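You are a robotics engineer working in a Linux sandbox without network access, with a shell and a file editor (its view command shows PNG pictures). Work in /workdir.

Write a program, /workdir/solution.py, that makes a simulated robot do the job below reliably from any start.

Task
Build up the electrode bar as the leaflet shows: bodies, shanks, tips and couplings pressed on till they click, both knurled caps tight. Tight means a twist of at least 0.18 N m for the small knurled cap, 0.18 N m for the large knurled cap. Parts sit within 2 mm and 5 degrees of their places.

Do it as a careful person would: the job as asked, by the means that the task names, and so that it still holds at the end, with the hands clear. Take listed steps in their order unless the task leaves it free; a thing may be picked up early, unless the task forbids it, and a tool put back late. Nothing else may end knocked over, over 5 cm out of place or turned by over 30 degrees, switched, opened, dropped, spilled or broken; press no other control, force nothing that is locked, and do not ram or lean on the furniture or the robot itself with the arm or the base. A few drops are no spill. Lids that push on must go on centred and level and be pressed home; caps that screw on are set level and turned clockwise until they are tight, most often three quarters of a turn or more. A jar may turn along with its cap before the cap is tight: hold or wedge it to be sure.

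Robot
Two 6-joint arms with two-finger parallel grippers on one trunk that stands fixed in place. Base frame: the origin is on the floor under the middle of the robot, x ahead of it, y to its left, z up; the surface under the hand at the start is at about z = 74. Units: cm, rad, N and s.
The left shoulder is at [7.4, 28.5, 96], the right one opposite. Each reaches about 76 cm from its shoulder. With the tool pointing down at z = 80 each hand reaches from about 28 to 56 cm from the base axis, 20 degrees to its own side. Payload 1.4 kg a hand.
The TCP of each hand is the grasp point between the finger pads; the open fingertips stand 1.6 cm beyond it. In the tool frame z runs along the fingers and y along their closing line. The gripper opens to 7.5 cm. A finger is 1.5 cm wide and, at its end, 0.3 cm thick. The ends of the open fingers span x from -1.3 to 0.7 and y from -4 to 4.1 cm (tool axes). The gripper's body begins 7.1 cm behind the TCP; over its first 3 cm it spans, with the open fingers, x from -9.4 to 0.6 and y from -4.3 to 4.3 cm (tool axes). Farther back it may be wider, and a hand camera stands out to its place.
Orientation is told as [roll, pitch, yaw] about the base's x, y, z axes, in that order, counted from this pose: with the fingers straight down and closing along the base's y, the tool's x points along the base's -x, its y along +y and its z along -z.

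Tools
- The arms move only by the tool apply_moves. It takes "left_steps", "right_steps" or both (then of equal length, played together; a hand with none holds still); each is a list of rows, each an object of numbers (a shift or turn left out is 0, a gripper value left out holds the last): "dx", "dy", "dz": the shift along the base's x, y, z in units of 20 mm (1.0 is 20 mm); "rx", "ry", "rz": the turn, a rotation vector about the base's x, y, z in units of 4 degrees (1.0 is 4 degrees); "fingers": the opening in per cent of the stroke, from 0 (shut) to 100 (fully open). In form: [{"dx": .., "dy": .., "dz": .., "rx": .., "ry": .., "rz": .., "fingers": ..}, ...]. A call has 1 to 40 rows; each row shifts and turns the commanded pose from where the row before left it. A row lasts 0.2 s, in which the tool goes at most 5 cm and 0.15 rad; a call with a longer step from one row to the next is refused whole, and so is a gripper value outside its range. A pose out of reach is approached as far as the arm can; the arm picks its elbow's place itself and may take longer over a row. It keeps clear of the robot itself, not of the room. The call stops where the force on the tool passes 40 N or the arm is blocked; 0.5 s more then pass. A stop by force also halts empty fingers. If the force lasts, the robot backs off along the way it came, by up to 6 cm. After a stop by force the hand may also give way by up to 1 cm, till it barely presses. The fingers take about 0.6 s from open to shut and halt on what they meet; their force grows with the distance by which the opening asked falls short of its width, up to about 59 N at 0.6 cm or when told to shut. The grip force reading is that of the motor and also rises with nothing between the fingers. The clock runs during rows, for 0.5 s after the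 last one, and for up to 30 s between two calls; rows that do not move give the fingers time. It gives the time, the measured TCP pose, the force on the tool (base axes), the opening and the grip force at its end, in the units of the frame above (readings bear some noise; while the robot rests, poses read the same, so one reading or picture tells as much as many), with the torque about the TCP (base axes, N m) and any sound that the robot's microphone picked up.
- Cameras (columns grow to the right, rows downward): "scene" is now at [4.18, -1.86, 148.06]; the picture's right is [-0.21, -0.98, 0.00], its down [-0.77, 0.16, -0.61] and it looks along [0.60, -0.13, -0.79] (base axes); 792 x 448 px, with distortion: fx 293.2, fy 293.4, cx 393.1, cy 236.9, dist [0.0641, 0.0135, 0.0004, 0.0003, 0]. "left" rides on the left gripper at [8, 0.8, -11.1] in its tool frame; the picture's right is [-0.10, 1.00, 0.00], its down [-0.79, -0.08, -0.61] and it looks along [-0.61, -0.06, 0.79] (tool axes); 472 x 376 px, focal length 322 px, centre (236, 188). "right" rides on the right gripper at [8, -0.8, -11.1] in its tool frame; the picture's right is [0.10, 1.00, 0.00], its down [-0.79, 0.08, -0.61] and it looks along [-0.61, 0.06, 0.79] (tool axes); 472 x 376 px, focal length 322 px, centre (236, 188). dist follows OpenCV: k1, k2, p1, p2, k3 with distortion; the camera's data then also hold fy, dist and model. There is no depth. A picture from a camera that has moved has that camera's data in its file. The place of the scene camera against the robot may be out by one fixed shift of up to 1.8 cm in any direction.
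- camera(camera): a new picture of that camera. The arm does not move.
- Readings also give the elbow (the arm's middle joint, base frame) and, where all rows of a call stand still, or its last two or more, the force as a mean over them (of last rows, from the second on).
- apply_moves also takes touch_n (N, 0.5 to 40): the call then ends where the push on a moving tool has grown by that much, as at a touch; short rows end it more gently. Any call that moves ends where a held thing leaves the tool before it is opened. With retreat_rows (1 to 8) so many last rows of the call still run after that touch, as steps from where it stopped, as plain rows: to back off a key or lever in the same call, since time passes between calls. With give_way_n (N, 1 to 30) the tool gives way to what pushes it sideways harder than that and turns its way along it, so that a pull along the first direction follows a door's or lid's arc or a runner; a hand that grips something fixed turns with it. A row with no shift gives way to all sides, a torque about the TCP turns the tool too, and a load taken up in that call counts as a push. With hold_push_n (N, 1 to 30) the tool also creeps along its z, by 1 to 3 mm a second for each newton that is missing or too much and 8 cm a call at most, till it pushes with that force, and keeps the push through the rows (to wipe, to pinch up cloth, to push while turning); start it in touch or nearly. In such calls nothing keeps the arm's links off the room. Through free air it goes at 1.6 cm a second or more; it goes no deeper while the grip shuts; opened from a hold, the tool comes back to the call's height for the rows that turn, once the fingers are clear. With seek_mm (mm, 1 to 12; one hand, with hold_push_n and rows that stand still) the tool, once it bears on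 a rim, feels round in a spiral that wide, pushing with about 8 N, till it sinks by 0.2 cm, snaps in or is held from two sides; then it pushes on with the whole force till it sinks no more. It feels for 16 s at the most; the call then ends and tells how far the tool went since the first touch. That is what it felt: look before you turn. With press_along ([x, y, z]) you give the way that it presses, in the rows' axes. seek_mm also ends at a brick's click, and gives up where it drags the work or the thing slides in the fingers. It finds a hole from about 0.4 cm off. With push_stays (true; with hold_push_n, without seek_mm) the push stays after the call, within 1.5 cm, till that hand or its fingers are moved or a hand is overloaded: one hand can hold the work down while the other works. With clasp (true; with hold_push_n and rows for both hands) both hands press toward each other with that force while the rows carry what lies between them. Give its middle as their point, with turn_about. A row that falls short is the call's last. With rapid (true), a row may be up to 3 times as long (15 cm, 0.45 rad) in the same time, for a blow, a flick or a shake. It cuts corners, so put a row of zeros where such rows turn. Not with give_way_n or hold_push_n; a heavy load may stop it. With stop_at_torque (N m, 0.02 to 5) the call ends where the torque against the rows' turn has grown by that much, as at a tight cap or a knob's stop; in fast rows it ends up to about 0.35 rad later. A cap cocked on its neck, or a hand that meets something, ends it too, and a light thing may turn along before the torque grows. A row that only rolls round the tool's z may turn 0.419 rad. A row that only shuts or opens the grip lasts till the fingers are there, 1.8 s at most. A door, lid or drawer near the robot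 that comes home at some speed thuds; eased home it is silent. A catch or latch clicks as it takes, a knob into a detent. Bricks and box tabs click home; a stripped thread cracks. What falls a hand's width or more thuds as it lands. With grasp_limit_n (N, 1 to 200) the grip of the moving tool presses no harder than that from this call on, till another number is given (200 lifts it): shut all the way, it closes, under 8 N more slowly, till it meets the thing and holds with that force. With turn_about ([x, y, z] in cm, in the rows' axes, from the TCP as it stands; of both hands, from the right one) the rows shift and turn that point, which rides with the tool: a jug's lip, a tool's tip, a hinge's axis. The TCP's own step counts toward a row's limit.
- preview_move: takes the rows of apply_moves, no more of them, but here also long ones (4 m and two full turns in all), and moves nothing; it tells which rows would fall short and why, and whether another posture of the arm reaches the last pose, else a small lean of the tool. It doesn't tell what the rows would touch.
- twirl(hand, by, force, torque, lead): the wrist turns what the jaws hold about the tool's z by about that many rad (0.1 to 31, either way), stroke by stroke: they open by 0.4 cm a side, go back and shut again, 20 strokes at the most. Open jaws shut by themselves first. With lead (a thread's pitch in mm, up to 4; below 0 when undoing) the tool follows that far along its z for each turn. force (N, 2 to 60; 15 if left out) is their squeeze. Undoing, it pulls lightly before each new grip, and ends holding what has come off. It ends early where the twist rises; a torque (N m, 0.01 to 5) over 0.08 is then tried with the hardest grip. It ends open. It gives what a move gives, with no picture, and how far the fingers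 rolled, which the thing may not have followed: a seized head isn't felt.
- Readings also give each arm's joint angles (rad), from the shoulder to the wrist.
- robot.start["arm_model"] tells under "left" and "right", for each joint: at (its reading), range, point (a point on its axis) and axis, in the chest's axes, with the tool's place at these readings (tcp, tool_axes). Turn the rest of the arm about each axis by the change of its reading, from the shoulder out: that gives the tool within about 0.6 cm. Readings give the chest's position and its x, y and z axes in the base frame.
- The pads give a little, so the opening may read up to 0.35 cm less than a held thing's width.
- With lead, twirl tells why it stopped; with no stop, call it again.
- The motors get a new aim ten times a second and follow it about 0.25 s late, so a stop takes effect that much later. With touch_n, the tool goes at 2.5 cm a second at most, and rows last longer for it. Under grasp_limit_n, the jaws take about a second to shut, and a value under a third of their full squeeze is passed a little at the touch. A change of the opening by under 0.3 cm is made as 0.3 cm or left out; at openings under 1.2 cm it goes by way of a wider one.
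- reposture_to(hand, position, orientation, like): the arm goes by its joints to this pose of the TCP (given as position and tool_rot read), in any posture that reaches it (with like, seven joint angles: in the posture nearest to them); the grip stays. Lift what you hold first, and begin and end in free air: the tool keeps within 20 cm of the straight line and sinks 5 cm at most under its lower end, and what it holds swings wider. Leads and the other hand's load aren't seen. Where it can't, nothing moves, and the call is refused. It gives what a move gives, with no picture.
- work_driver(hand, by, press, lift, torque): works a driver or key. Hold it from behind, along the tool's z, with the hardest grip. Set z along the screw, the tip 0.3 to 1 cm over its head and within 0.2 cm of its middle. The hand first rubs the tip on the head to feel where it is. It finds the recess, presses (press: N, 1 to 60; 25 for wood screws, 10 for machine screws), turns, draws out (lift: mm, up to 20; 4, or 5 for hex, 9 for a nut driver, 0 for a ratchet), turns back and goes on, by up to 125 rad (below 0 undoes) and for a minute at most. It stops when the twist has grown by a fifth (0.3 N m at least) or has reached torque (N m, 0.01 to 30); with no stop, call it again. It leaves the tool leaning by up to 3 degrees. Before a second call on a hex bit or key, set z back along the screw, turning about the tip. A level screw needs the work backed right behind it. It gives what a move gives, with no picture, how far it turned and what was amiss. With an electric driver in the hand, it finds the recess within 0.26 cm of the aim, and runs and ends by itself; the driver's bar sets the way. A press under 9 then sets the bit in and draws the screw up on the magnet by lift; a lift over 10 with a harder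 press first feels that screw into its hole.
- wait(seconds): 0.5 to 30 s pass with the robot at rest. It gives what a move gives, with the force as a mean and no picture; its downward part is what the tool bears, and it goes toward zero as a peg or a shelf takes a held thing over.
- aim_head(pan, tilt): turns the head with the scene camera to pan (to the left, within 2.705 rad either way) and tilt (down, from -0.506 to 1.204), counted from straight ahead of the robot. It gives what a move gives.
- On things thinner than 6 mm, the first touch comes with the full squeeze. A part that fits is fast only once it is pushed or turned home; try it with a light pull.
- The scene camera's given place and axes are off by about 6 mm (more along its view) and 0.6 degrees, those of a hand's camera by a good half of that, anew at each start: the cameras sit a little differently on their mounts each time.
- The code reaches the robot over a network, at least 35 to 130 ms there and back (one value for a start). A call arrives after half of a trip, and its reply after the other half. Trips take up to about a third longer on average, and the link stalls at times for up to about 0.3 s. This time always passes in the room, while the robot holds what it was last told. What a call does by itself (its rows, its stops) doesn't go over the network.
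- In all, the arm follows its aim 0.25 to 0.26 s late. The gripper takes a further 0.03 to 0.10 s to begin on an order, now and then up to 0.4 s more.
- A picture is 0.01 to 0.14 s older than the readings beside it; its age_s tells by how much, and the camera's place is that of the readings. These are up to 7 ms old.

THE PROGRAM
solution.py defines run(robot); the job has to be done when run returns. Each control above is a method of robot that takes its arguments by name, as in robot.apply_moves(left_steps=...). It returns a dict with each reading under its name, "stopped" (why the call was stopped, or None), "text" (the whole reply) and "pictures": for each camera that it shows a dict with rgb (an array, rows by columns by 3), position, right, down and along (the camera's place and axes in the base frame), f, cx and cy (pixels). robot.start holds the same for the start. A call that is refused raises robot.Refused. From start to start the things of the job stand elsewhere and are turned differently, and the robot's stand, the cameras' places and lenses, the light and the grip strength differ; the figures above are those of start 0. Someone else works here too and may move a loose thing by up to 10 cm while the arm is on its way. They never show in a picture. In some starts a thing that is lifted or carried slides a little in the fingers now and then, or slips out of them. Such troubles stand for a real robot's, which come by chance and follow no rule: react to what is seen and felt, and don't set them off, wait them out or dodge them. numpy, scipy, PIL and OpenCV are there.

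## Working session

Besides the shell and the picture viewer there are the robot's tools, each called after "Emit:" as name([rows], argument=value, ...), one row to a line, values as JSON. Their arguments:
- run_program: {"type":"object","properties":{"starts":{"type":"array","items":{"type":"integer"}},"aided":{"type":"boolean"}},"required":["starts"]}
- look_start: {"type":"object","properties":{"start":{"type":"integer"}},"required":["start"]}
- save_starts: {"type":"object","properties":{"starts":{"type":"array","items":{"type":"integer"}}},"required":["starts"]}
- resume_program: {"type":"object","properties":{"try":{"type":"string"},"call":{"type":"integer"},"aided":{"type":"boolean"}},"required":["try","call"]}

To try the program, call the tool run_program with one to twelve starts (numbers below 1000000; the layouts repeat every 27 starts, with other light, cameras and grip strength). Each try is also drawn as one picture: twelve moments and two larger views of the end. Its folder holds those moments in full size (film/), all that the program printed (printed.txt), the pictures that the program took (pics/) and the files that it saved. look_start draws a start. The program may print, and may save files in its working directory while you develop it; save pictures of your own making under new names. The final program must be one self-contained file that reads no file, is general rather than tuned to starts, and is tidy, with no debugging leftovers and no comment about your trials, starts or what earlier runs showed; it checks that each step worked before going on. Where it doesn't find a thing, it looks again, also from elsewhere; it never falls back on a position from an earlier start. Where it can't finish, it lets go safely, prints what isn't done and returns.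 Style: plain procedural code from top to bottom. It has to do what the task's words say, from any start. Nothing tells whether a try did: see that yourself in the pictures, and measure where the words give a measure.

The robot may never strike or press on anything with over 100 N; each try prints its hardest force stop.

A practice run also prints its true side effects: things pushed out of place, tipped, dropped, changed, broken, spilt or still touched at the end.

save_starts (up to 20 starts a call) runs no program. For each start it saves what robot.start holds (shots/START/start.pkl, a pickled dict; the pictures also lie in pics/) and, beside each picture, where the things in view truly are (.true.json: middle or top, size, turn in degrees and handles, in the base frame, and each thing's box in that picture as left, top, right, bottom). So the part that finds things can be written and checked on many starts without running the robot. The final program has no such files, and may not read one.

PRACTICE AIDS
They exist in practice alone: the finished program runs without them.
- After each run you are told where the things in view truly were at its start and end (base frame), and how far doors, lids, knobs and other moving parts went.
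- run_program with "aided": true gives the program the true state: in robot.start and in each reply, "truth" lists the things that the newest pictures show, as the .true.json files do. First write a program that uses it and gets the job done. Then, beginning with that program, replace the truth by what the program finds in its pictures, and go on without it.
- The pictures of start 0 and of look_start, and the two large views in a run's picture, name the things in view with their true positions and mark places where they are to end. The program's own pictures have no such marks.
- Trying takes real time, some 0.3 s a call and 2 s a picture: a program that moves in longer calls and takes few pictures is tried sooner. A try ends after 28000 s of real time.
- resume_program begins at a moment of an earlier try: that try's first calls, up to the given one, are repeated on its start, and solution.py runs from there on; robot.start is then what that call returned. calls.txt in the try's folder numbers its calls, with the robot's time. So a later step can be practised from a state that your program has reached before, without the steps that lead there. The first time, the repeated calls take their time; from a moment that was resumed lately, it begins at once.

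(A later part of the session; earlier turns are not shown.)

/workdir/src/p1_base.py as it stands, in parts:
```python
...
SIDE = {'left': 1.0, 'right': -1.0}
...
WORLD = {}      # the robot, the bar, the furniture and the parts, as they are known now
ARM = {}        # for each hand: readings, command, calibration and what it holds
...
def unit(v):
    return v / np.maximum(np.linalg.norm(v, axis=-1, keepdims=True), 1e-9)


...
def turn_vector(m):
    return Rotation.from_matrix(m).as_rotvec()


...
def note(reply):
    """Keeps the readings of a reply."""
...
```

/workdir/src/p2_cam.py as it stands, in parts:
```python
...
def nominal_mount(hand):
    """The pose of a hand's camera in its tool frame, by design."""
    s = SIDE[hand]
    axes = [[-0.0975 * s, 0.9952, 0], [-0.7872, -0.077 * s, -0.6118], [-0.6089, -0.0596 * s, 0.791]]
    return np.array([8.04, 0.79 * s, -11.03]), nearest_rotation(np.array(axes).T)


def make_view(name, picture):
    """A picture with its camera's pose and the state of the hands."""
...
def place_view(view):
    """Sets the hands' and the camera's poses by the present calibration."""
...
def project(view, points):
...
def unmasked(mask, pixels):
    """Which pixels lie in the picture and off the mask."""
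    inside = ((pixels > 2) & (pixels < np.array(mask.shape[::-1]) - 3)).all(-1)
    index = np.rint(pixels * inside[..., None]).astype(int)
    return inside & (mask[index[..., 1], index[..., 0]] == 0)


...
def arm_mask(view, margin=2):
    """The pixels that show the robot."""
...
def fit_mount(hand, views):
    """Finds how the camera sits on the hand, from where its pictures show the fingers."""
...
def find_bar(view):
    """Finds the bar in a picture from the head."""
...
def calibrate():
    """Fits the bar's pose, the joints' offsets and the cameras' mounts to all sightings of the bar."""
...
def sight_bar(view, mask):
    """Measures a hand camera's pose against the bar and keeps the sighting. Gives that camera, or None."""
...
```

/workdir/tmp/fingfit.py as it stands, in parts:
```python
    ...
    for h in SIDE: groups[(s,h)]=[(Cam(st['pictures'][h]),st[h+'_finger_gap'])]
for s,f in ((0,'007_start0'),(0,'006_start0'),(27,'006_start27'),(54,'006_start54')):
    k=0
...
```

View /workdir/tmp/m.png

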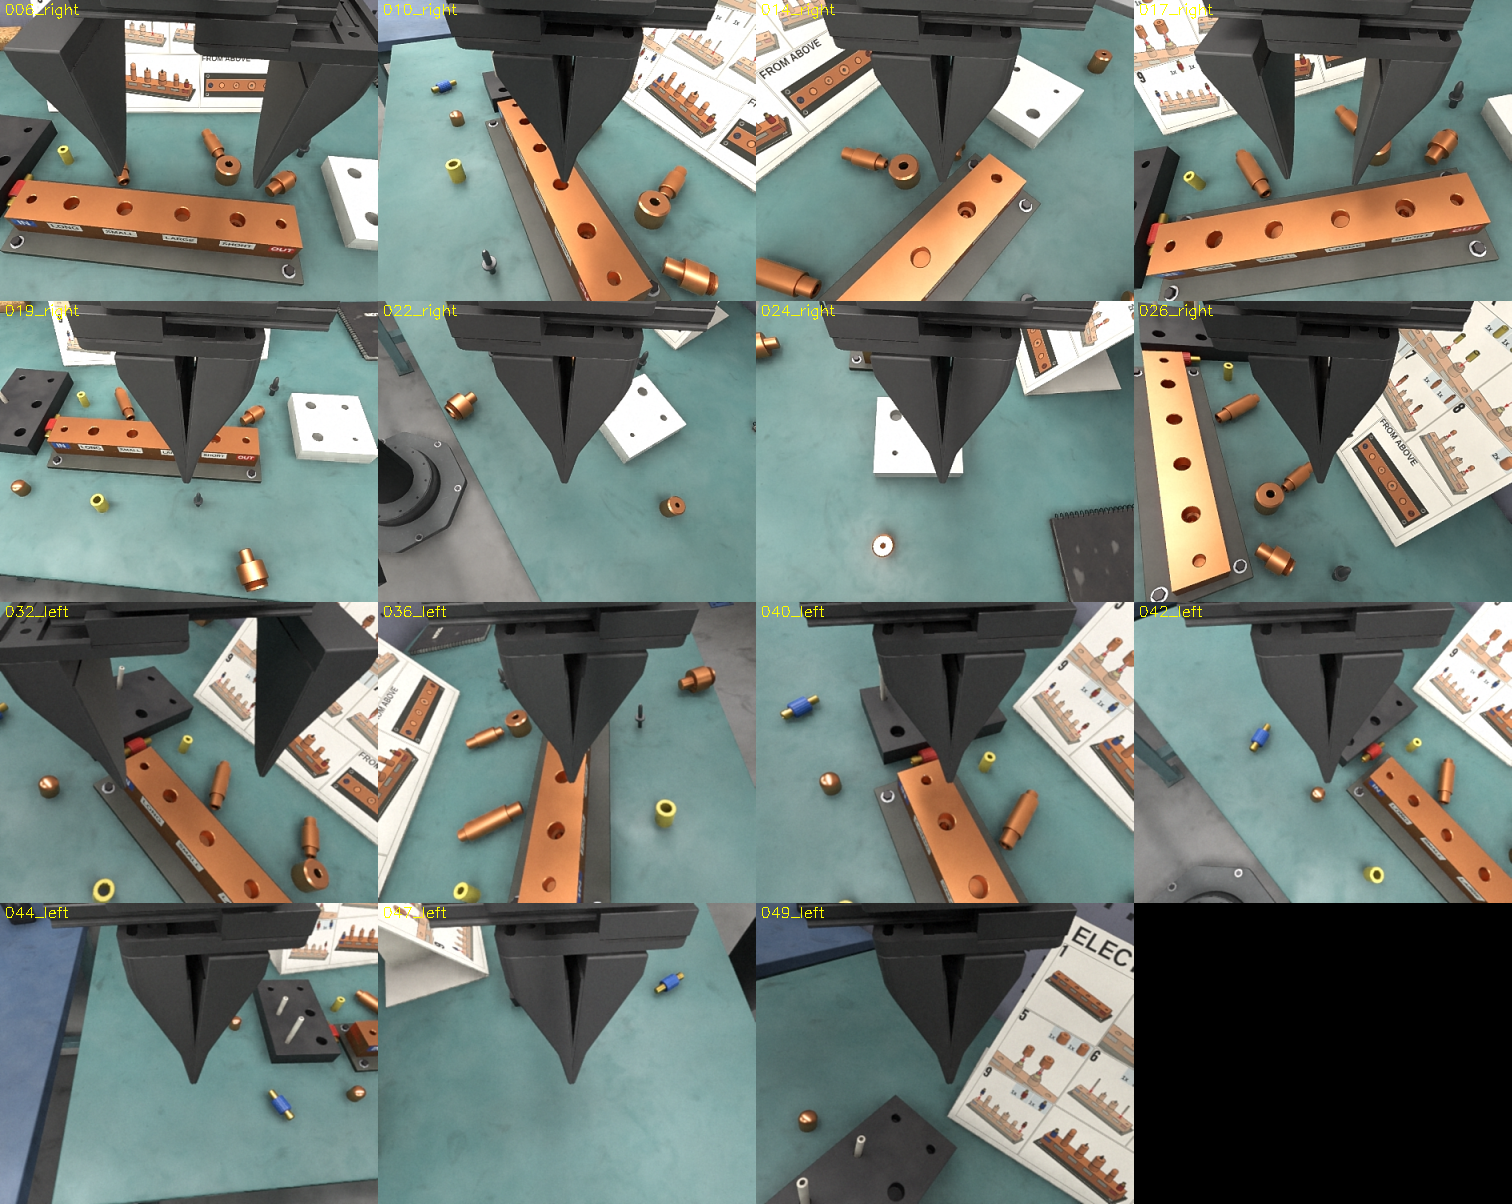

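```bash
cd /workdir && cat > lib.py <<'EOF'
# offline helpers: load the sources and replay logs
import glob, pickle, json, os, sys
import numpy as np, cv2
np.set_printoptions(precision=2, suppress=True, linewidth=200)
for _f in sorted(glob.glob('/workdir/src/p*.py')):
    exec(compile(open(_f).read(), _f, 'exec'))
def records(run):
    out = []
    with open(f'/workdir/runs/{run}/log.pkl', 'rb') as f:
        while True:
            try: out.append(pickle.load(f))
            except EOFError: return out
def reset(start):
    ARM.clear(); WORLD.clear()
    for hand in SIDE:
        ARM[hand] = dict(offset=np.zeros(6), slack=np.zeros(6), mount=nominal_mount(hand), sightings=[], calibrated=False, held=None)
    note(start)
    for hand in SIDE: ARM[hand]['command'] = ARM[hand]['read']
def layout(n):
    things = {}
    for f in glob.glob(f'/workdir/shots/{n}/pics/*.true.json'):
        for t in json.load(open(f))['things']: things[(t['name'], tuple(t['centre']))] = t
    return list(things.values())
def montage(tiles, cols, path):
    H = max(t.shape[0] for t in tiles); W = max(t.shape[1] for t in tiles)
    tiles = [np.pad(np.clip(t, 0, 255).astype(np.uint8), ((0, H - t.shape[0]), (0, W - t.shape[1]), (0, 0))) for t in tiles]
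    while len(tiles) % cols: tiles.append(tiles[0] * 0)
    cv2.imwrite(path, np.vstack([np.hstack(tiles[i:i + cols]) for i in range(0, len(tiles), cols)])[..., ::-1])
EOF
cat > tmp/t1.py <<'EOF'
import sys; sys.path.insert(0,'/workdir')
from lib import *
import pickle
L = pickle.load(open('runs/004_start0/log.pkl','rb'))
print(len(L), type(L[0]), [k for k in L[0][1].keys()])
for a,b in L: print({k:(np.round(v['position'],1).tolist()) for k,v in b['pictures'].items()})
print(open('runs/004_start0/printed.txt').read()[:1500])
EOF
python3 tmp/t1.py; ls runs/004_start0/pics | grep png | tr '\n' ' '
```

```text
23 <class 'tuple'> ['stopped', 'text', 'taken', 'truth', 'pictures']
{'right': [44.3, -11.6, 101.0]}
{'right': [44.2, -20.9, 100.0]}
{'right': [44.3, -30.0, 100.0]}
{'right': [42.2, -30.0, 94.3]}
{'right': [42.2, -21.2, 94.5]}
{'right': [42.1, -11.3, 94.4]}
{'right': [38.7, -17.0, 95.8]}
{'right': [38.4, -29.1, 95.5]}
{'right': [30.8, -38.8, 94.3]}
{'right': [28.9, -29.2, 95.4]}
{'right': [28.8, -17.4, 95.6]}
{'right': [28.8, -7.2, 95.6]}
{'right': [16.7, -14.1, 92.6]}
{'right': [17.6, -26.6, 92.5]}
{'right': [18.7, -38.1, 92.4]}
{'right': [22.7, -51.2, 93.7]}
{'left': [32.6, 29.0, 97.0]}
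{'left': [32.9, 28.9, 90.1]}
{'left': [33.0, 28.9, 98.7]}
{'left': [32.9, 15.9, 99.0]}
{'left': [26.9, 3.9, 98.9]}
{'left': [27.1, 3.7, 90.4]}
{'left': [27.0, 3.8, 100.6]}
right [70, -2, 90] [0, -0.7, 0] -> [56.06, -10.72, 93.82] [0.009, -0.394, -0.002] [-5.6, -2.1, -0.6] [0.38, 1.084, 0.0, 0.344, 1.342, 1.705, 0.356] None
right [70, -12, 90] [0, -0.7, 0] -> [55.53, -20.22, 92.59] [-0.011, -0.347, 0.002] [11.0, 2.4, 3.3] [0.204, 0.831, 0.0, 0.867, 1.105, 1.649, 0.19] None
right [70, -21, 90] [0, -0.7, 0] -> [55.74, -29.32, 92.59] [-0.005, -0.363, 0.0] [5.7, 0.6, 1.3] [0.016, 0.757, 0.0, 0.997, 1.025, 1.581, 0.016] None
right [68, -21, 84] [0, -0.7, 0] -> [53.72, -29.32, 86.93] [-0.007, -0.365, 0.0] [7.2, 0.7, 0.6] [0.017, 0.682, 0.0, 1.351, 0.744, 1.583, 0.016] None
right [68, -12, 84] [0, -0.7, 0] -> [53.75, -20.45, 87.25] [0.002, -0.379, 0.002] [-0.3, -0.7, 1.0] [0.206, 0.71, 0.0, 1.293, 0.766, 1.644, 0.19] None
right [68, -2, 84] [0, -0.7, 0] -> [53.66, -10.53, 87.17] [0.002, -0.377, 0.002] [-7.2, -3.3, -0.9] [0.403, 0.855, 0.0, 1.042, 0.895, 1.712, 0.375] None
right [55, -10, 90] [0, 0, 0] -> [45.72, -15.88, 90.86] [0.023, 0.061, 0.003] [3.2, 0.8, -1.3] [0.297, 0.881, 0.0, 0.859, 1.452, 1.531, 0.293] None
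right [56, -10, 82] [0, 0, 0] -> [45.16, -16.26, 83.77] [0.0, 0.134, 0.002] [-10.3, -2.8, -0.3] [0.291, 0.972, 0.0, 0.993, 1.306, 1.532, 0.288] None
right [56, -22, 82] [0, 0, 0] -> [44.65, -28.3, 83.43] [0.005, 0.151, 0.002] [2.7, 0.2, 0.1] [0.037, 0.873, 0.0, 1.194, 1.223, 1.56, 0.035] None
right [48, -31.8, 81] [0, 0, 0] -> [37.11, -37.93, 82.29] [0.005, 0.147, 0.0] [7.6, -0.4, -1.7] [-0.209, 0.63, 0.0, 1.672, 0.984, 1.595, -0.208] None
000_left.png 000_right.png 000_scene.png 004_right.png 006_right.png 008_right.png 010_right.png 013_right.png 015_right.png 018_right.png 021_right.png 023_right.png 025_right.png 027_right.png 030_right.png 032_right.png 034_right.png 036_right.png 039_right.png 042_left.png 045_left.png 047_left.png 049_left.png 051_left.png 054_left.png 057_left.png 
```

```bash
cd /workdir && cat >> lib.py <<'EOF'
def replay_survey(run, hands=('right', 'left')):
    R = records(run); reset(R[0][2]); views = []
    for hand in SIDE: fit_mount(hand, [make_view(hand, R[0][2]['pictures'][hand])])
    for i, (name, k, r) in enumerate(R[1:], 1):
        note(r)
        if name != 'camera': continue
        v = make_view(k['camera'], r['pictures'][k['camera']]); v['n'] = i; v['raw'] = r['pictures'][k['camera']]['rgb']; views.append(v)
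        if v['name'] == 'scene': find_bar(v); continue
        if v['name'] not in hands: continue
        own = [u for u in views if u['name'] == v['name']]
        if len(own) <= 4:
            sight_bar(v, arm_mask(v, 6)); calibrate()
            if len(own) == 4: fit_mount(v['name'], own); ARM[v['name']]['calibrated'] = True; calibrate()
    for v in views: place_view(v)
    return views
def part_axis(t):
    a, b = np.radians(t['yaw']), np.radians(t['tilt'])
    return np.array([-np.cos(a) * np.sin(b), -np.sin(a) * np.sin(b), np.cos(b)])
EOF
cat > tmp/t2.py <<'EOF'
import sys; sys.path.insert(0,'/workdir')
from lib import *
best = {}
for run, n in (('008_start1', 1), ('008_start2', 2)):
    views = replay_survey(run, ('right','left') if n == 1 else ('right',))
    for v in views:
        if v['name'] == 'scene' or (n == 2 and v['name'] == 'left'): continue
        m = arm_mask(v, 3)
        for t in layout(n):
            c = np.array(t['centre']); ax = part_axis(t); ray = unit(c - v['pos'])
            ends = np.array([c + ax * t['size'][2] / 2 * s for s in (-1, 0, 1)])
            if not unmasked(m, project(v, ends)).all(): continue
            sc = np.sqrt(1 - (ray @ ax) ** 2) ** 2 / np.linalg.norm(c - v['pos'])
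            best.setdefault(t['name'], []).append((sc, v, c, ax, ray))
tiles = []
for name in sorted(best):
    for sc, v, c, ax, ray in sorted(best[name], key=lambda b: -b[0])[:2]:
        side = unit(np.cross(ax, ray)); k = 40
        u, w = np.meshgrid(np.arange(-2.2, 2.2, 1 / k), np.arange(4.4, -4.4, -1 / k))
        px = project(v, c + u[..., None] * side + w[..., None] * ax).astype(np.float32)
        im = cv2.remap(v['raw'], px[..., 0], px[..., 1], cv2.INTER_CUBIC)
        for z in np.arange(-4, 4.1, 0.5): cv2.line(im, (0, int((4.4 - z) * k)), (12 if z % 1 == 0 else 6, int((4.4 - z) * k)), (255, 255, 0), 1)
        for z in np.arange(-2, 2.1, 0.5): cv2.line(im, (int((2.2 + z) * k), 340), (int((2.2 + z) * k), 352), (255, 255, 0), 1)
        cv2.putText(im, name[:5] + name[-5:] + ' %d' % np.degrees(np.arcsin(ray @ ax)), (14, 12), 0, 0.45, (255, 255, 255), 1)
        tiles.append(im)
montage(tiles, 10, 'tmp/m.png')
EOF
python3 tmp/t2.py
```

```text
(no output)
```

View /workdir/tmp/m.png

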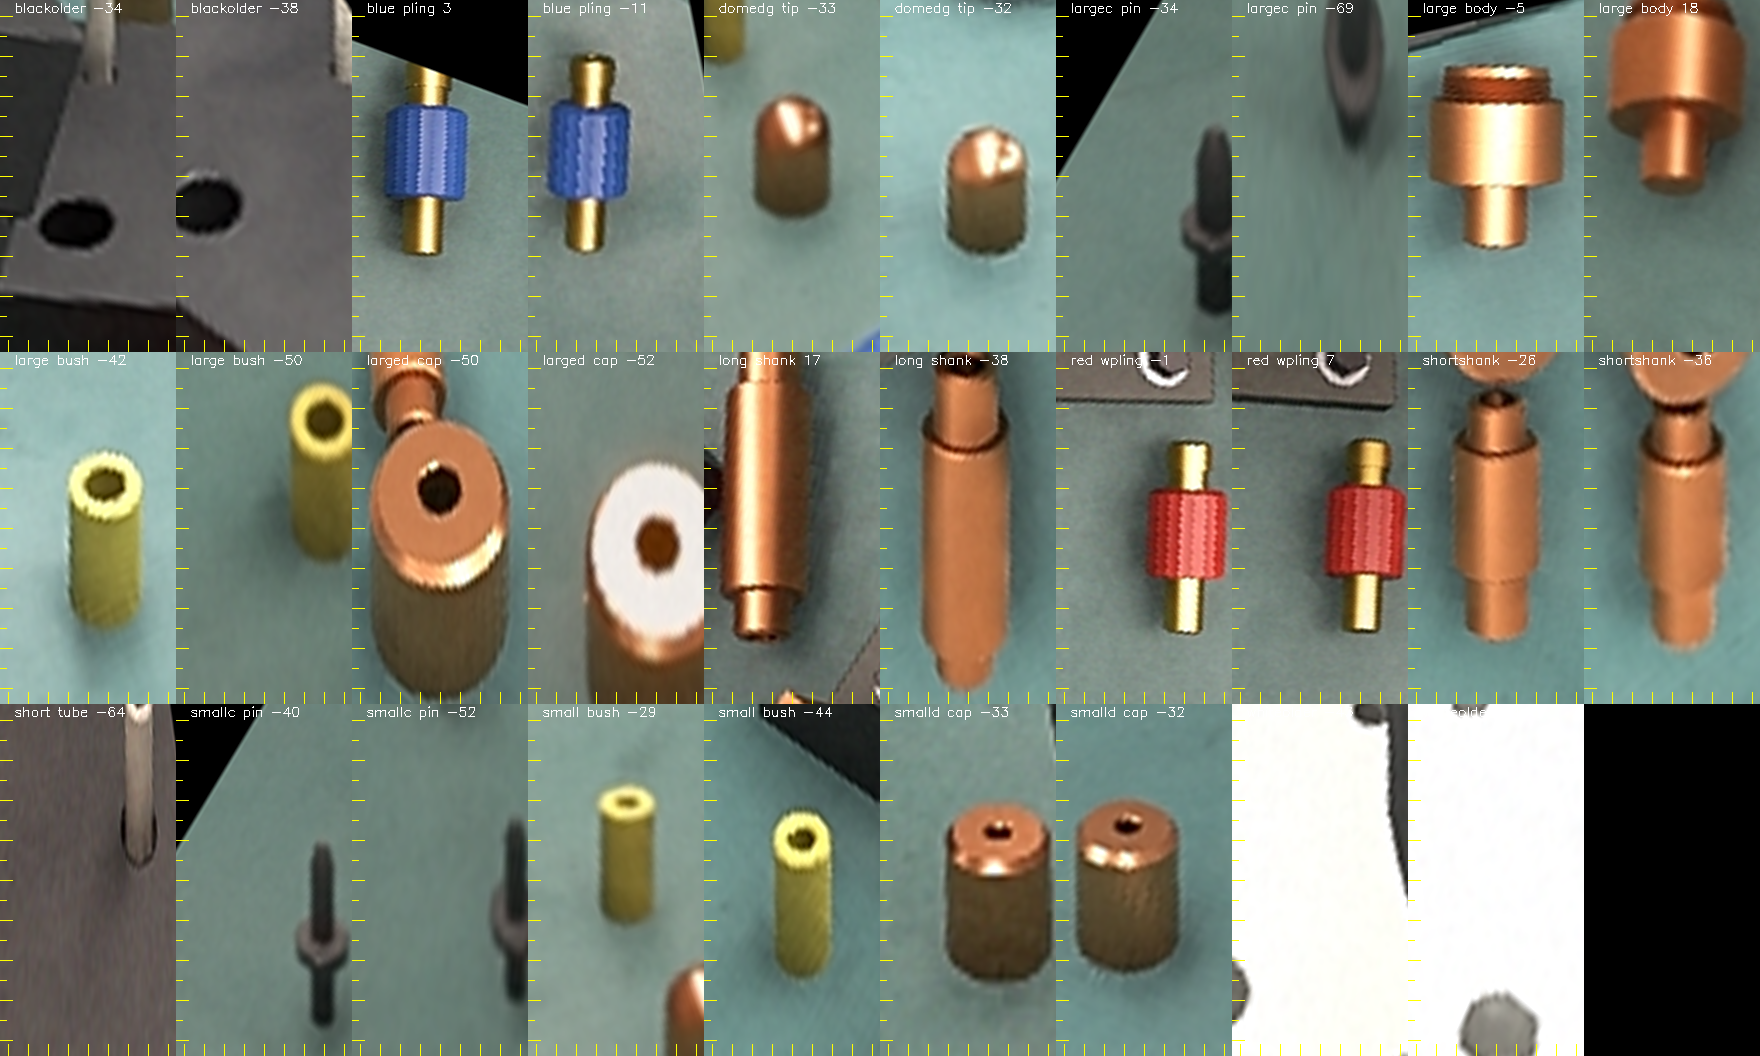

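```bash
cd /workdir && cat > tmp/t3.py <<'EOF'
import sys; sys.path.insert(0,'/workdir')
from lib import *
tiles = []
for run, n in (('008_start1', 1), ('008_start2', 2)):
    views = replay_survey(run, ('right','left') if n == 1 else ('right',))
    print(run, WORLD['bar'][0], np.degrees(turn_vector(WORLD['bar'][1])), [np.degrees(ARM[h]['offset']) for h in SIDE])
    R = records(run); print([ (k, v) for k, v in R[0][2].items() if 'chest' in k])
    for t in layout(n):
        if 'shank' not in t['name']: continue
        print(t)
        L = []
        for v in views:
            if v['name'] == 'scene' or (n == 2 and v['name'] == 'left'): continue
            m = arm_mask(v, 3)
            c = np.array(t['centre']); ax = part_axis(t); ray = unit(c - v['pos'])
            ends = np.array([c + ax * t['size'][2] / 2 * s for s in (-1, 0, 1)])
            if not unmasked(m, project(v, ends)).all(): continue
            L.append((np.linalg.norm(c - v['pos']), v, ray))
        for _, v, ray in sorted(L, key=lambda b: b[0])[:3]:
            side = unit(np.cross(ax, ray)); k = 36
            u, w = np.meshgrid(np.arange(-2.4, 2.4, 1 / k), np.arange(5.4, -5.4, -1 / k))
            px = project(v, c + u[..., None] * side + w[..., None] * ax).astype(np.float32)
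            im = cv2.remap(v['raw'], px[..., 0], px[..., 1], cv2.INTER_CUBIC)
            cv2.putText(im, str(n) + t['name'][:5] + ' %d' % np.degrees(np.arcsin(ray @ ax)), (14, 12), 0, 0.45, (255, 255, 255), 1)
            tiles.append(im)
montage(tiles, 10, 'tmp/m.png')
EOF
python3 tmp/t3.py
```

```text
008_start1 [48.41 -9.55 73.98] [0.   0.   2.22] [array([-2.  ,  0.23, -0.01,  3.21, -0.24, -1.88]), array([ 2.25, -0.35,  0.19, -2.73,  1.07,  0.71])]
[('chest position', [-0.02, 0.01, 96.02]), ('chest axes', [[1.0, -0.0004, 0.0], [0.0004, 1.0, 0.0], [0.0, 0.0, 1.0]])]
{'name': 'long copper shank', 'centre': [42.5, 10.1, 75.1], 'size': [2.2, 2.2, 7.6], 'yaw': -36.0, 'tilt': 90, 'foot_top_z': [74.0, 76.2], 'box': [206, 132, 246, 188]}
{'name': 'short copper shank', 'centre': [52.4, 28.4, 75.1], 'size': [2.2, 2.2, 5.6], 'yaw': -18.0, 'tilt': 90, 'foot_top_z': [74.0, 76.2], 'box': [371, 189, 388, 207]}
{'name': 'black shank holder', 'centre': [50.5, 18.1, 75.4], 'size': [10.4, 17.0, 2.8], 'yaw': -82.0, 'tilt': 0, 'foot_top_z': [74.0, 76.8], 'box': [239, 137, 332, 267]}
008_start2 [ 47.64 -11.21  73.97] [0.   0.   0.13] [array([0., 0., 0., 0., 0., 0.]), array([-0.1 , -0.1 ,  0.27,  0.79,  0.71, -0.07])]
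[('chest position', [-0.0, -0.0, 96.01]), ('chest axes', [[1.0, -0.0004, 0.0], [0.0004, 1.0, 0.0], [0.0, 0.0, 1.0]])]
{'name': 'long copper shank', 'centre': [56.7, -4.0, 75.1], 'size': [2.2, 2.2, 7.6], 'yaw': 29.0, 'tilt': 90, 'foot_top_z': [74.0, 76.2]}
{'name': 'short copper shank', 'centre': [61.7, -17.3, 75.1], 'size': [2.2, 2.2, 5.6], 'yaw': 27.0, 'tilt': 90, 'foot_top_z': [74.0, 76.2]}
{'name': 'black shank holder', 'centre': [54.0, 13.2, 75.4], 'size': [10.4, 17.0, 2.8], 'yaw': -92.0, 'tilt': 0, 'foot_top_z': [74.0, 76.8], 'box': [0, 201, 77, 280]}
```

View /workdir/tmp/m.png

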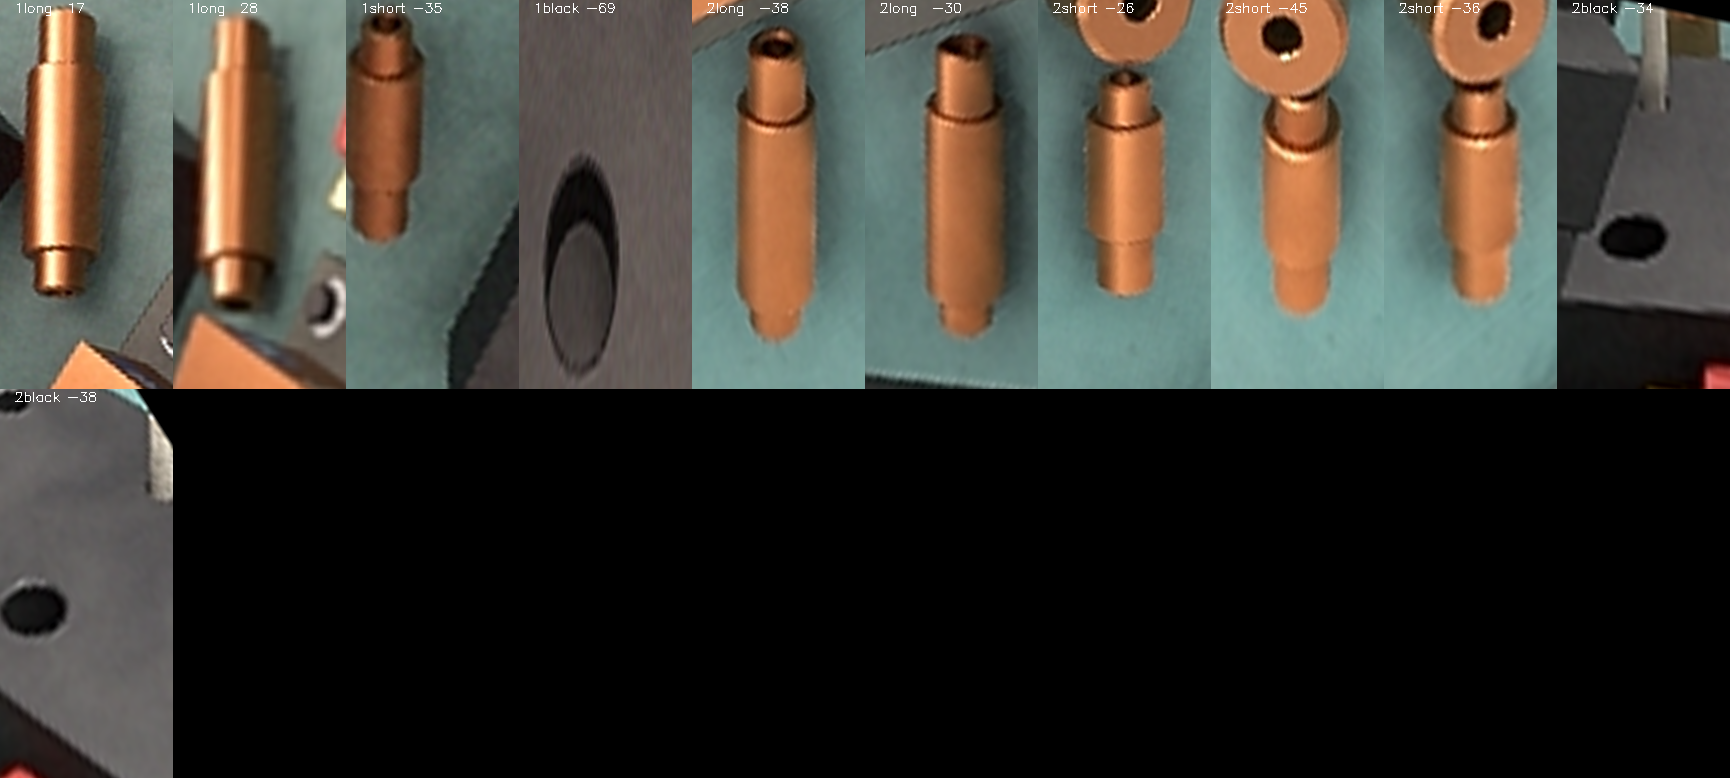

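```bash
cd /workdir && cat > tmp/t4.py <<'EOF'
import sys; sys.path.insert(0,'/workdir')
from lib import *
import collections
names = collections.defaultdict(list)
for n in range(20):
    for t in layout(n): names[t['name']].append((n, t))
for k, v in names.items():
    c = np.array([t['centre'] for _, t in v]); print(k, len(v), v[0][1]['size'], 'min', c.min(0), 'max', c.max(0), 'tilts', sorted(set(t['tilt'] for _, t in v)))
tiles = []
for n in range(20):
    im = cv2.imread(f'shots/{n}/pics/000_scene.png')[90:350, 180:640, ::-1].copy(); cv2.putText(im, str(n), (4, 14), 0, .5, (255, 255, 0), 1); tiles.append(im)
montage(tiles, 4, 'tmp/m.png')
EOF
python3 tmp/t4.py
```

```text
long water tube 17 [0.7, 0.7, 7.8] min [36.1  9.4 78.5] max [53.7 38.7 78.5] tilts [0]
short water tube 13 [0.7, 0.7, 5.8] min [42.   9.5 77.5] max [56.6 36.  77.5] tilts [0]
small insulating bush 20 [1.4, 1.4, 2.8] min [ 33.6 -43.2  75.4] max [61.9 18.7 75.4] tilts [0]
small ceramic pin 20 [1.3, 1.3, 4.2] min [ 36.7 -46.1  76.1] max [69.5 11.9 77.1] tilts [0, 1]
large insulating bush 20 [1.8, 1.8, 2.8] min [ 30.7 -37.1  75.4] max [75.5 20.3 75.4] tilts [0]
large ceramic pin 19 [1.7, 1.7, 4.2] min [ 32.9 -48.1  76.1] max [68.6  7.5 76.1] tilts [0]
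long copper shank 20 [2.2, 2.2, 7.6] min [ 31.3 -10.6  75.1] max [64.2 41.1 75.9] tilts [90]
domed welding tip 39 [2.0, 2.0, 2.3] min [ 30.2 -22.2  75.1] max [74.8 39.1 75.1] tilts [0]
short copper shank 20 [2.2, 2.2, 5.6] min [ 32.4 -17.3  75.1] max [74.2 37.9 75.4] tilts [90, 91, 99]
small electrode body 18 [2.6, 2.6, 4.4] min [ 36.1 -49.4  75.3] max [62.1  1.9 75.5] tilts [90, 99]
small knurled cap 20 [2.6, 2.6, 2.8] min [ 33.4 -53.6  75.4] max [65.8 14.3 75.4] tilts [0]
large electrode body 19 [3.4, 3.4, 4.4] min [ 31.  -34.6  75.7] max [65.2  6.6 75.7] tilts [90]
large knurled cap 20 [3.4, 3.4, 2.8] min [ 33.  -65.8  75.4] max [70.1  4.3 75.4] tilts [0]
blue water coupling 20 [2.0, 2.0, 4.8] min [31.8 -9.1 75. ] max [66.5 34.9 75.1] tilts [90, 97, 99]
red water coupling 20 [2.0, 2.0, 4.8] min [ 35.6 -17.3  75. ] max [65.5 36.9 75.8] tilts [90]
black shank holder 10 [10.4, 17.0, 2.8] min [48.8 13.2 75.4] max [61.2 36.  75.4] tilts [0]
white stem holder 5 [11.2, 12.0, 2.6] min [ 54.  -39.   75.3] max [ 60.2 -28.1  75.3] tilts [0]
```

View /workdir/tmp/m.png

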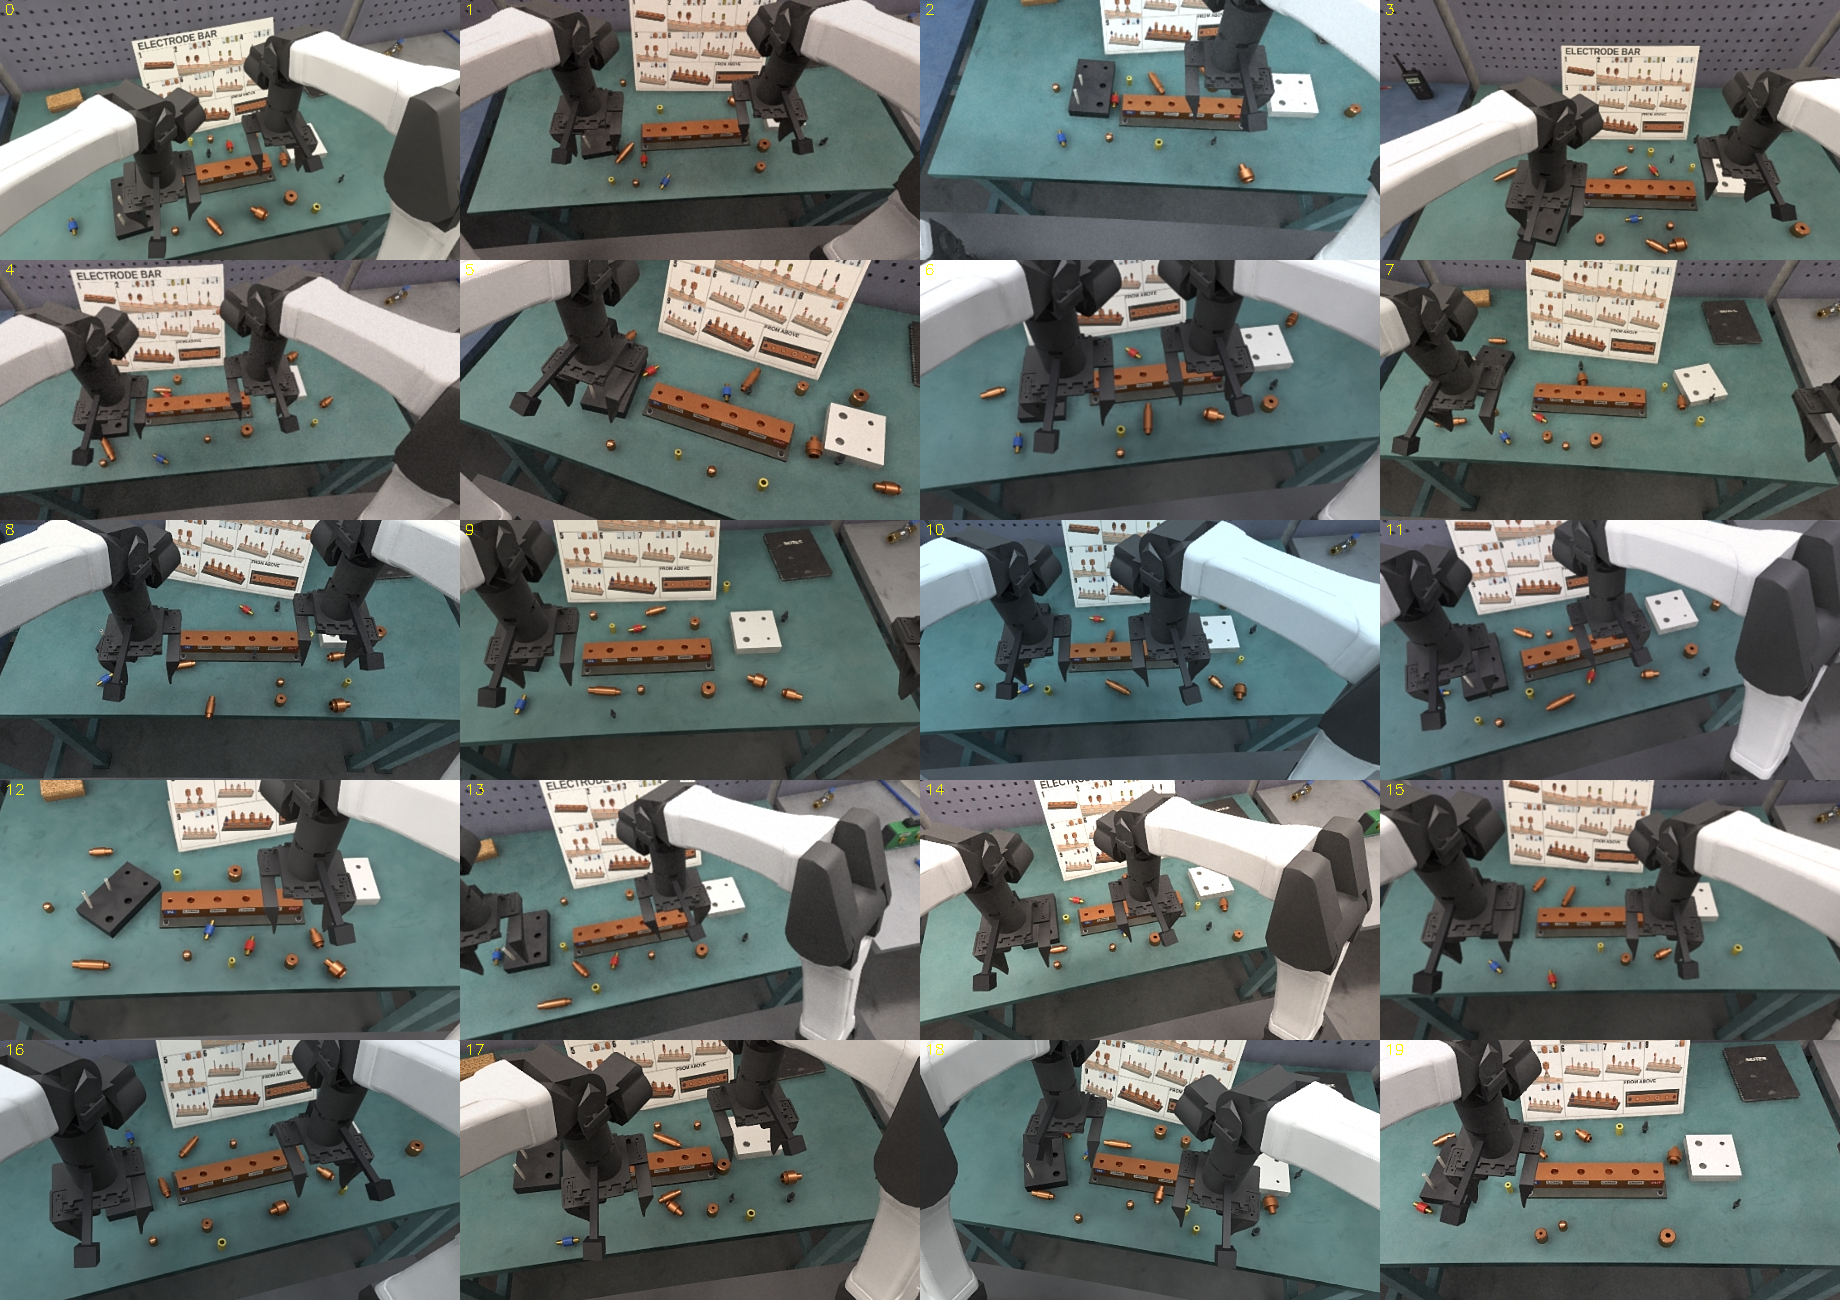

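```bash
cd /workdir && cat > tmp/col.py <<'EOF'
import sys; sys.path.insert(0,'/workdir')
from lib import *
def tones(image):
    log = np.log(image + 10)
    t = np.stack([log[..., 0] - log[..., 1], log[..., 2] - log[..., 1], log[..., 1]], -1)
    bench = (t[..., 0] < -0.16) & (np.abs(t[..., 1]) < 0.2) & (t[..., 2] > 4)
    return t - np.median(t[bench], axis=0), np.median(t[bench], axis=0)
if __name__ == '__main__':
    import matplotlib; matplotlib.use('Agg'); import matplotlib.pyplot as plt
    fig, ax = plt.subplots(2, 4, figsize=(18, 10))
    for j, run in enumerate(('008_start1', '008_start2', '006_start27', '006_start54')):
        T = []; C = []
        for f in sorted(glob.glob(f'runs/{run}/pics/*_[lr]*.png'))[2:40:1 if j < 2 else 3]:
            im = cv2.GaussianBlur(cv2.imread(f)[..., ::-1].astype(np.float32), (0, 0), .6); t, med = tones(im)
            g = np.linalg.norm(cv2.morphologyEx(t[..., :2].copy(), cv2.MORPH_GRADIENT, np.ones((3, 3))), axis=2) < .2
            sat = np.linalg.norm(t[..., :2] - [.3, 0], axis=2)
            keep = g & (np.random.rand(*g.shape) < np.where(sat > .45, .3, .01))
            T.append(t[keep]); C.append(im[keep] / 255)
        print(run, med)
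        T = np.vstack(T); C = np.vstack(C).clip(0, 1)
        ax[0, j].scatter(T[:, 0], T[:, 1], c=C, s=1); ax[1, j].scatter(T[:, 0], T[:, 2], c=C, s=1)
        for a in ax[:, j]: a.grid(); a.set_xlim(-.4, 1.8); a.set_facecolor('#ddf')
    plt.tight_layout(); plt.savefig('tmp/m.png', dpi=90)
EOF
python3 tmp/col.py
```

```text
Traceback (most recent call last):
  File "/workdir/tmp/col.py", line 9, in <module>
    import matplotlib; matplotlib.use('Agg'); import matplotlib.pyplot as plt
    ^^^^^^^^^^^^^^^^^
ModuleNotFoundError: No module named 'matplotlib'
```

View /workdir/tmp/m.png

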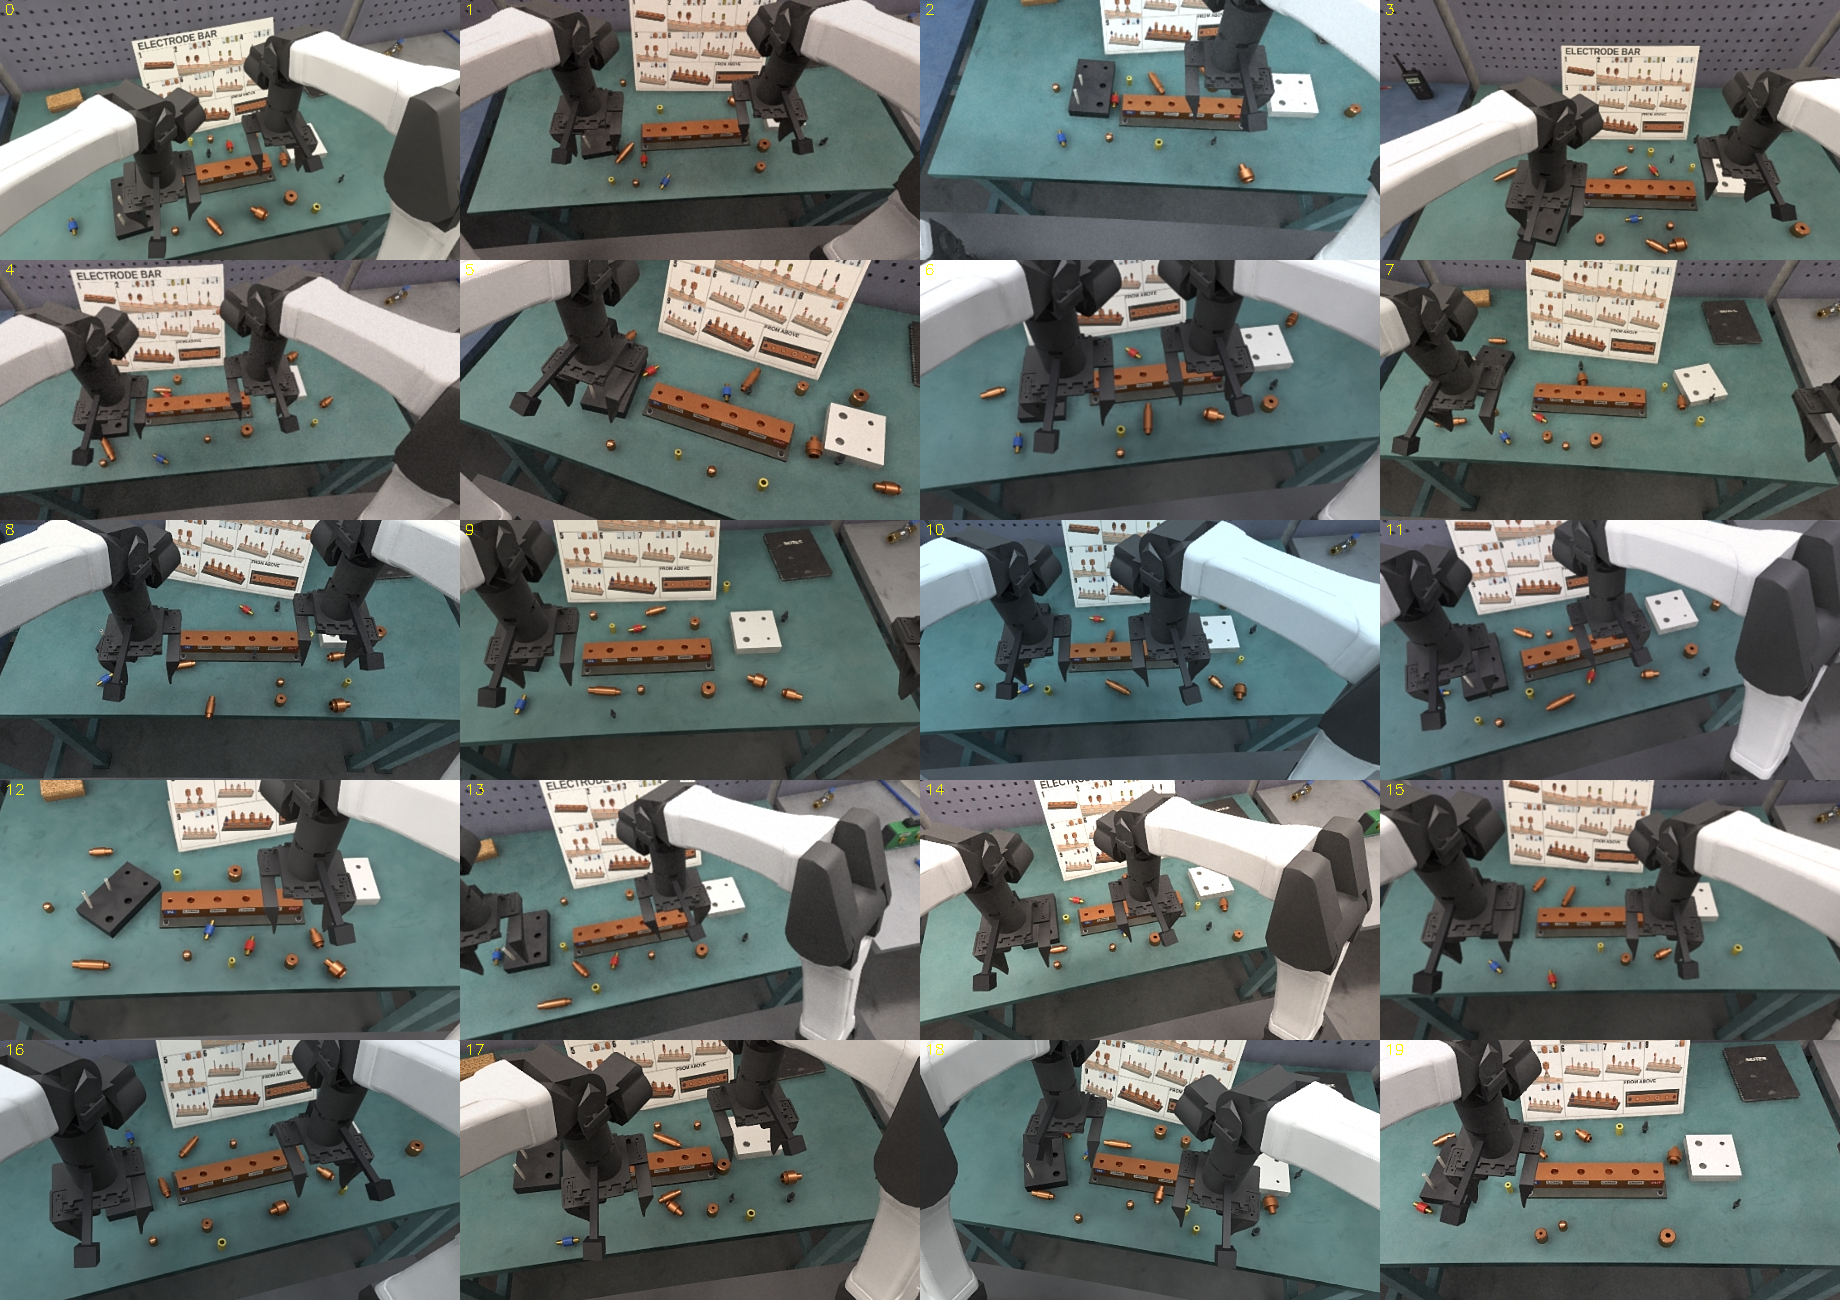

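```bash
cd /workdir && rm tmp/m.png; cat > tmp/col.py <<'EOF'
import sys; sys.path.insert(0,'/workdir')
from lib import *
def tones(image):
    log = np.log(image + 10)
    t = np.stack([log[..., 0] - log[..., 1], log[..., 2] - log[..., 1], log[..., 1]], -1)
    bench = (t[..., 0] < -0.16) & (np.abs(t[..., 1]) < 0.2) & (t[..., 2] > 4)
    return t - np.median(t[bench], axis=0), np.median(t[bench], axis=0)
def scatter(x, y, C):
    im = np.full((400, 360, 3), (215, 215, 250), np.uint8)
    for g in np.arange(-2, 2.1, .5):
        cv2.line(im, (int((g + .4) * 160), 0), (int((g + .4) * 160), 400), (255, 255, 255) if g else (0, 0, 0)); cv2.line(im, (0, int(170 - g * 160)), (360, int(170 - g * 160)), (255, 255, 255) if g else (0, 0, 0))
    im[np.clip(170 - y * 160, 0, 399).astype(int), np.clip((x + .4) * 160, 0, 359).astype(int)] = C
    return im
if __name__ == '__main__':
    A = []; B = []
    for j, run in enumerate(('008_start1', '008_start2', '006_start27', '006_start54')):
        T = []; C = []
        for f in sorted(glob.glob(f'runs/{run}/pics/*_[lr]*.png'))[2:40:1 if j < 2 else 3]:
            im = cv2.GaussianBlur(cv2.imread(f)[..., ::-1].astype(np.float32), (0, 0), .6); t, med = tones(im)
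            g = np.linalg.norm(cv2.morphologyEx(t[..., :2].copy(), cv2.MORPH_GRADIENT, np.ones((3, 3))), axis=2) < .2
            sat = np.linalg.norm(t[..., :2] - [.3, 0], axis=2)
            keep = g & (np.random.rand(*g.shape) < np.where(sat > .45, .5, .01))
            T.append(t[keep]); C.append(im[keep])
        print(run, med)
        T = np.vstack(T); C = np.vstack(C).clip(0, 255)
        A.append(scatter(T[:, 0], T[:, 1], C)); B.append(scatter(T[:, 0], T[:, 2], C))
    montage(A + B, 4, 'tmp/m.png')
EOF
python3 tmp/col.py
```

```text
008_start1 [-0.19 -0.06  4.89]
008_start2 [-0.25 -0.02  4.75]
006_start27 [-0.21 -0.07  4.93]
006_start54 [-0.26  0.05  4.83]
```

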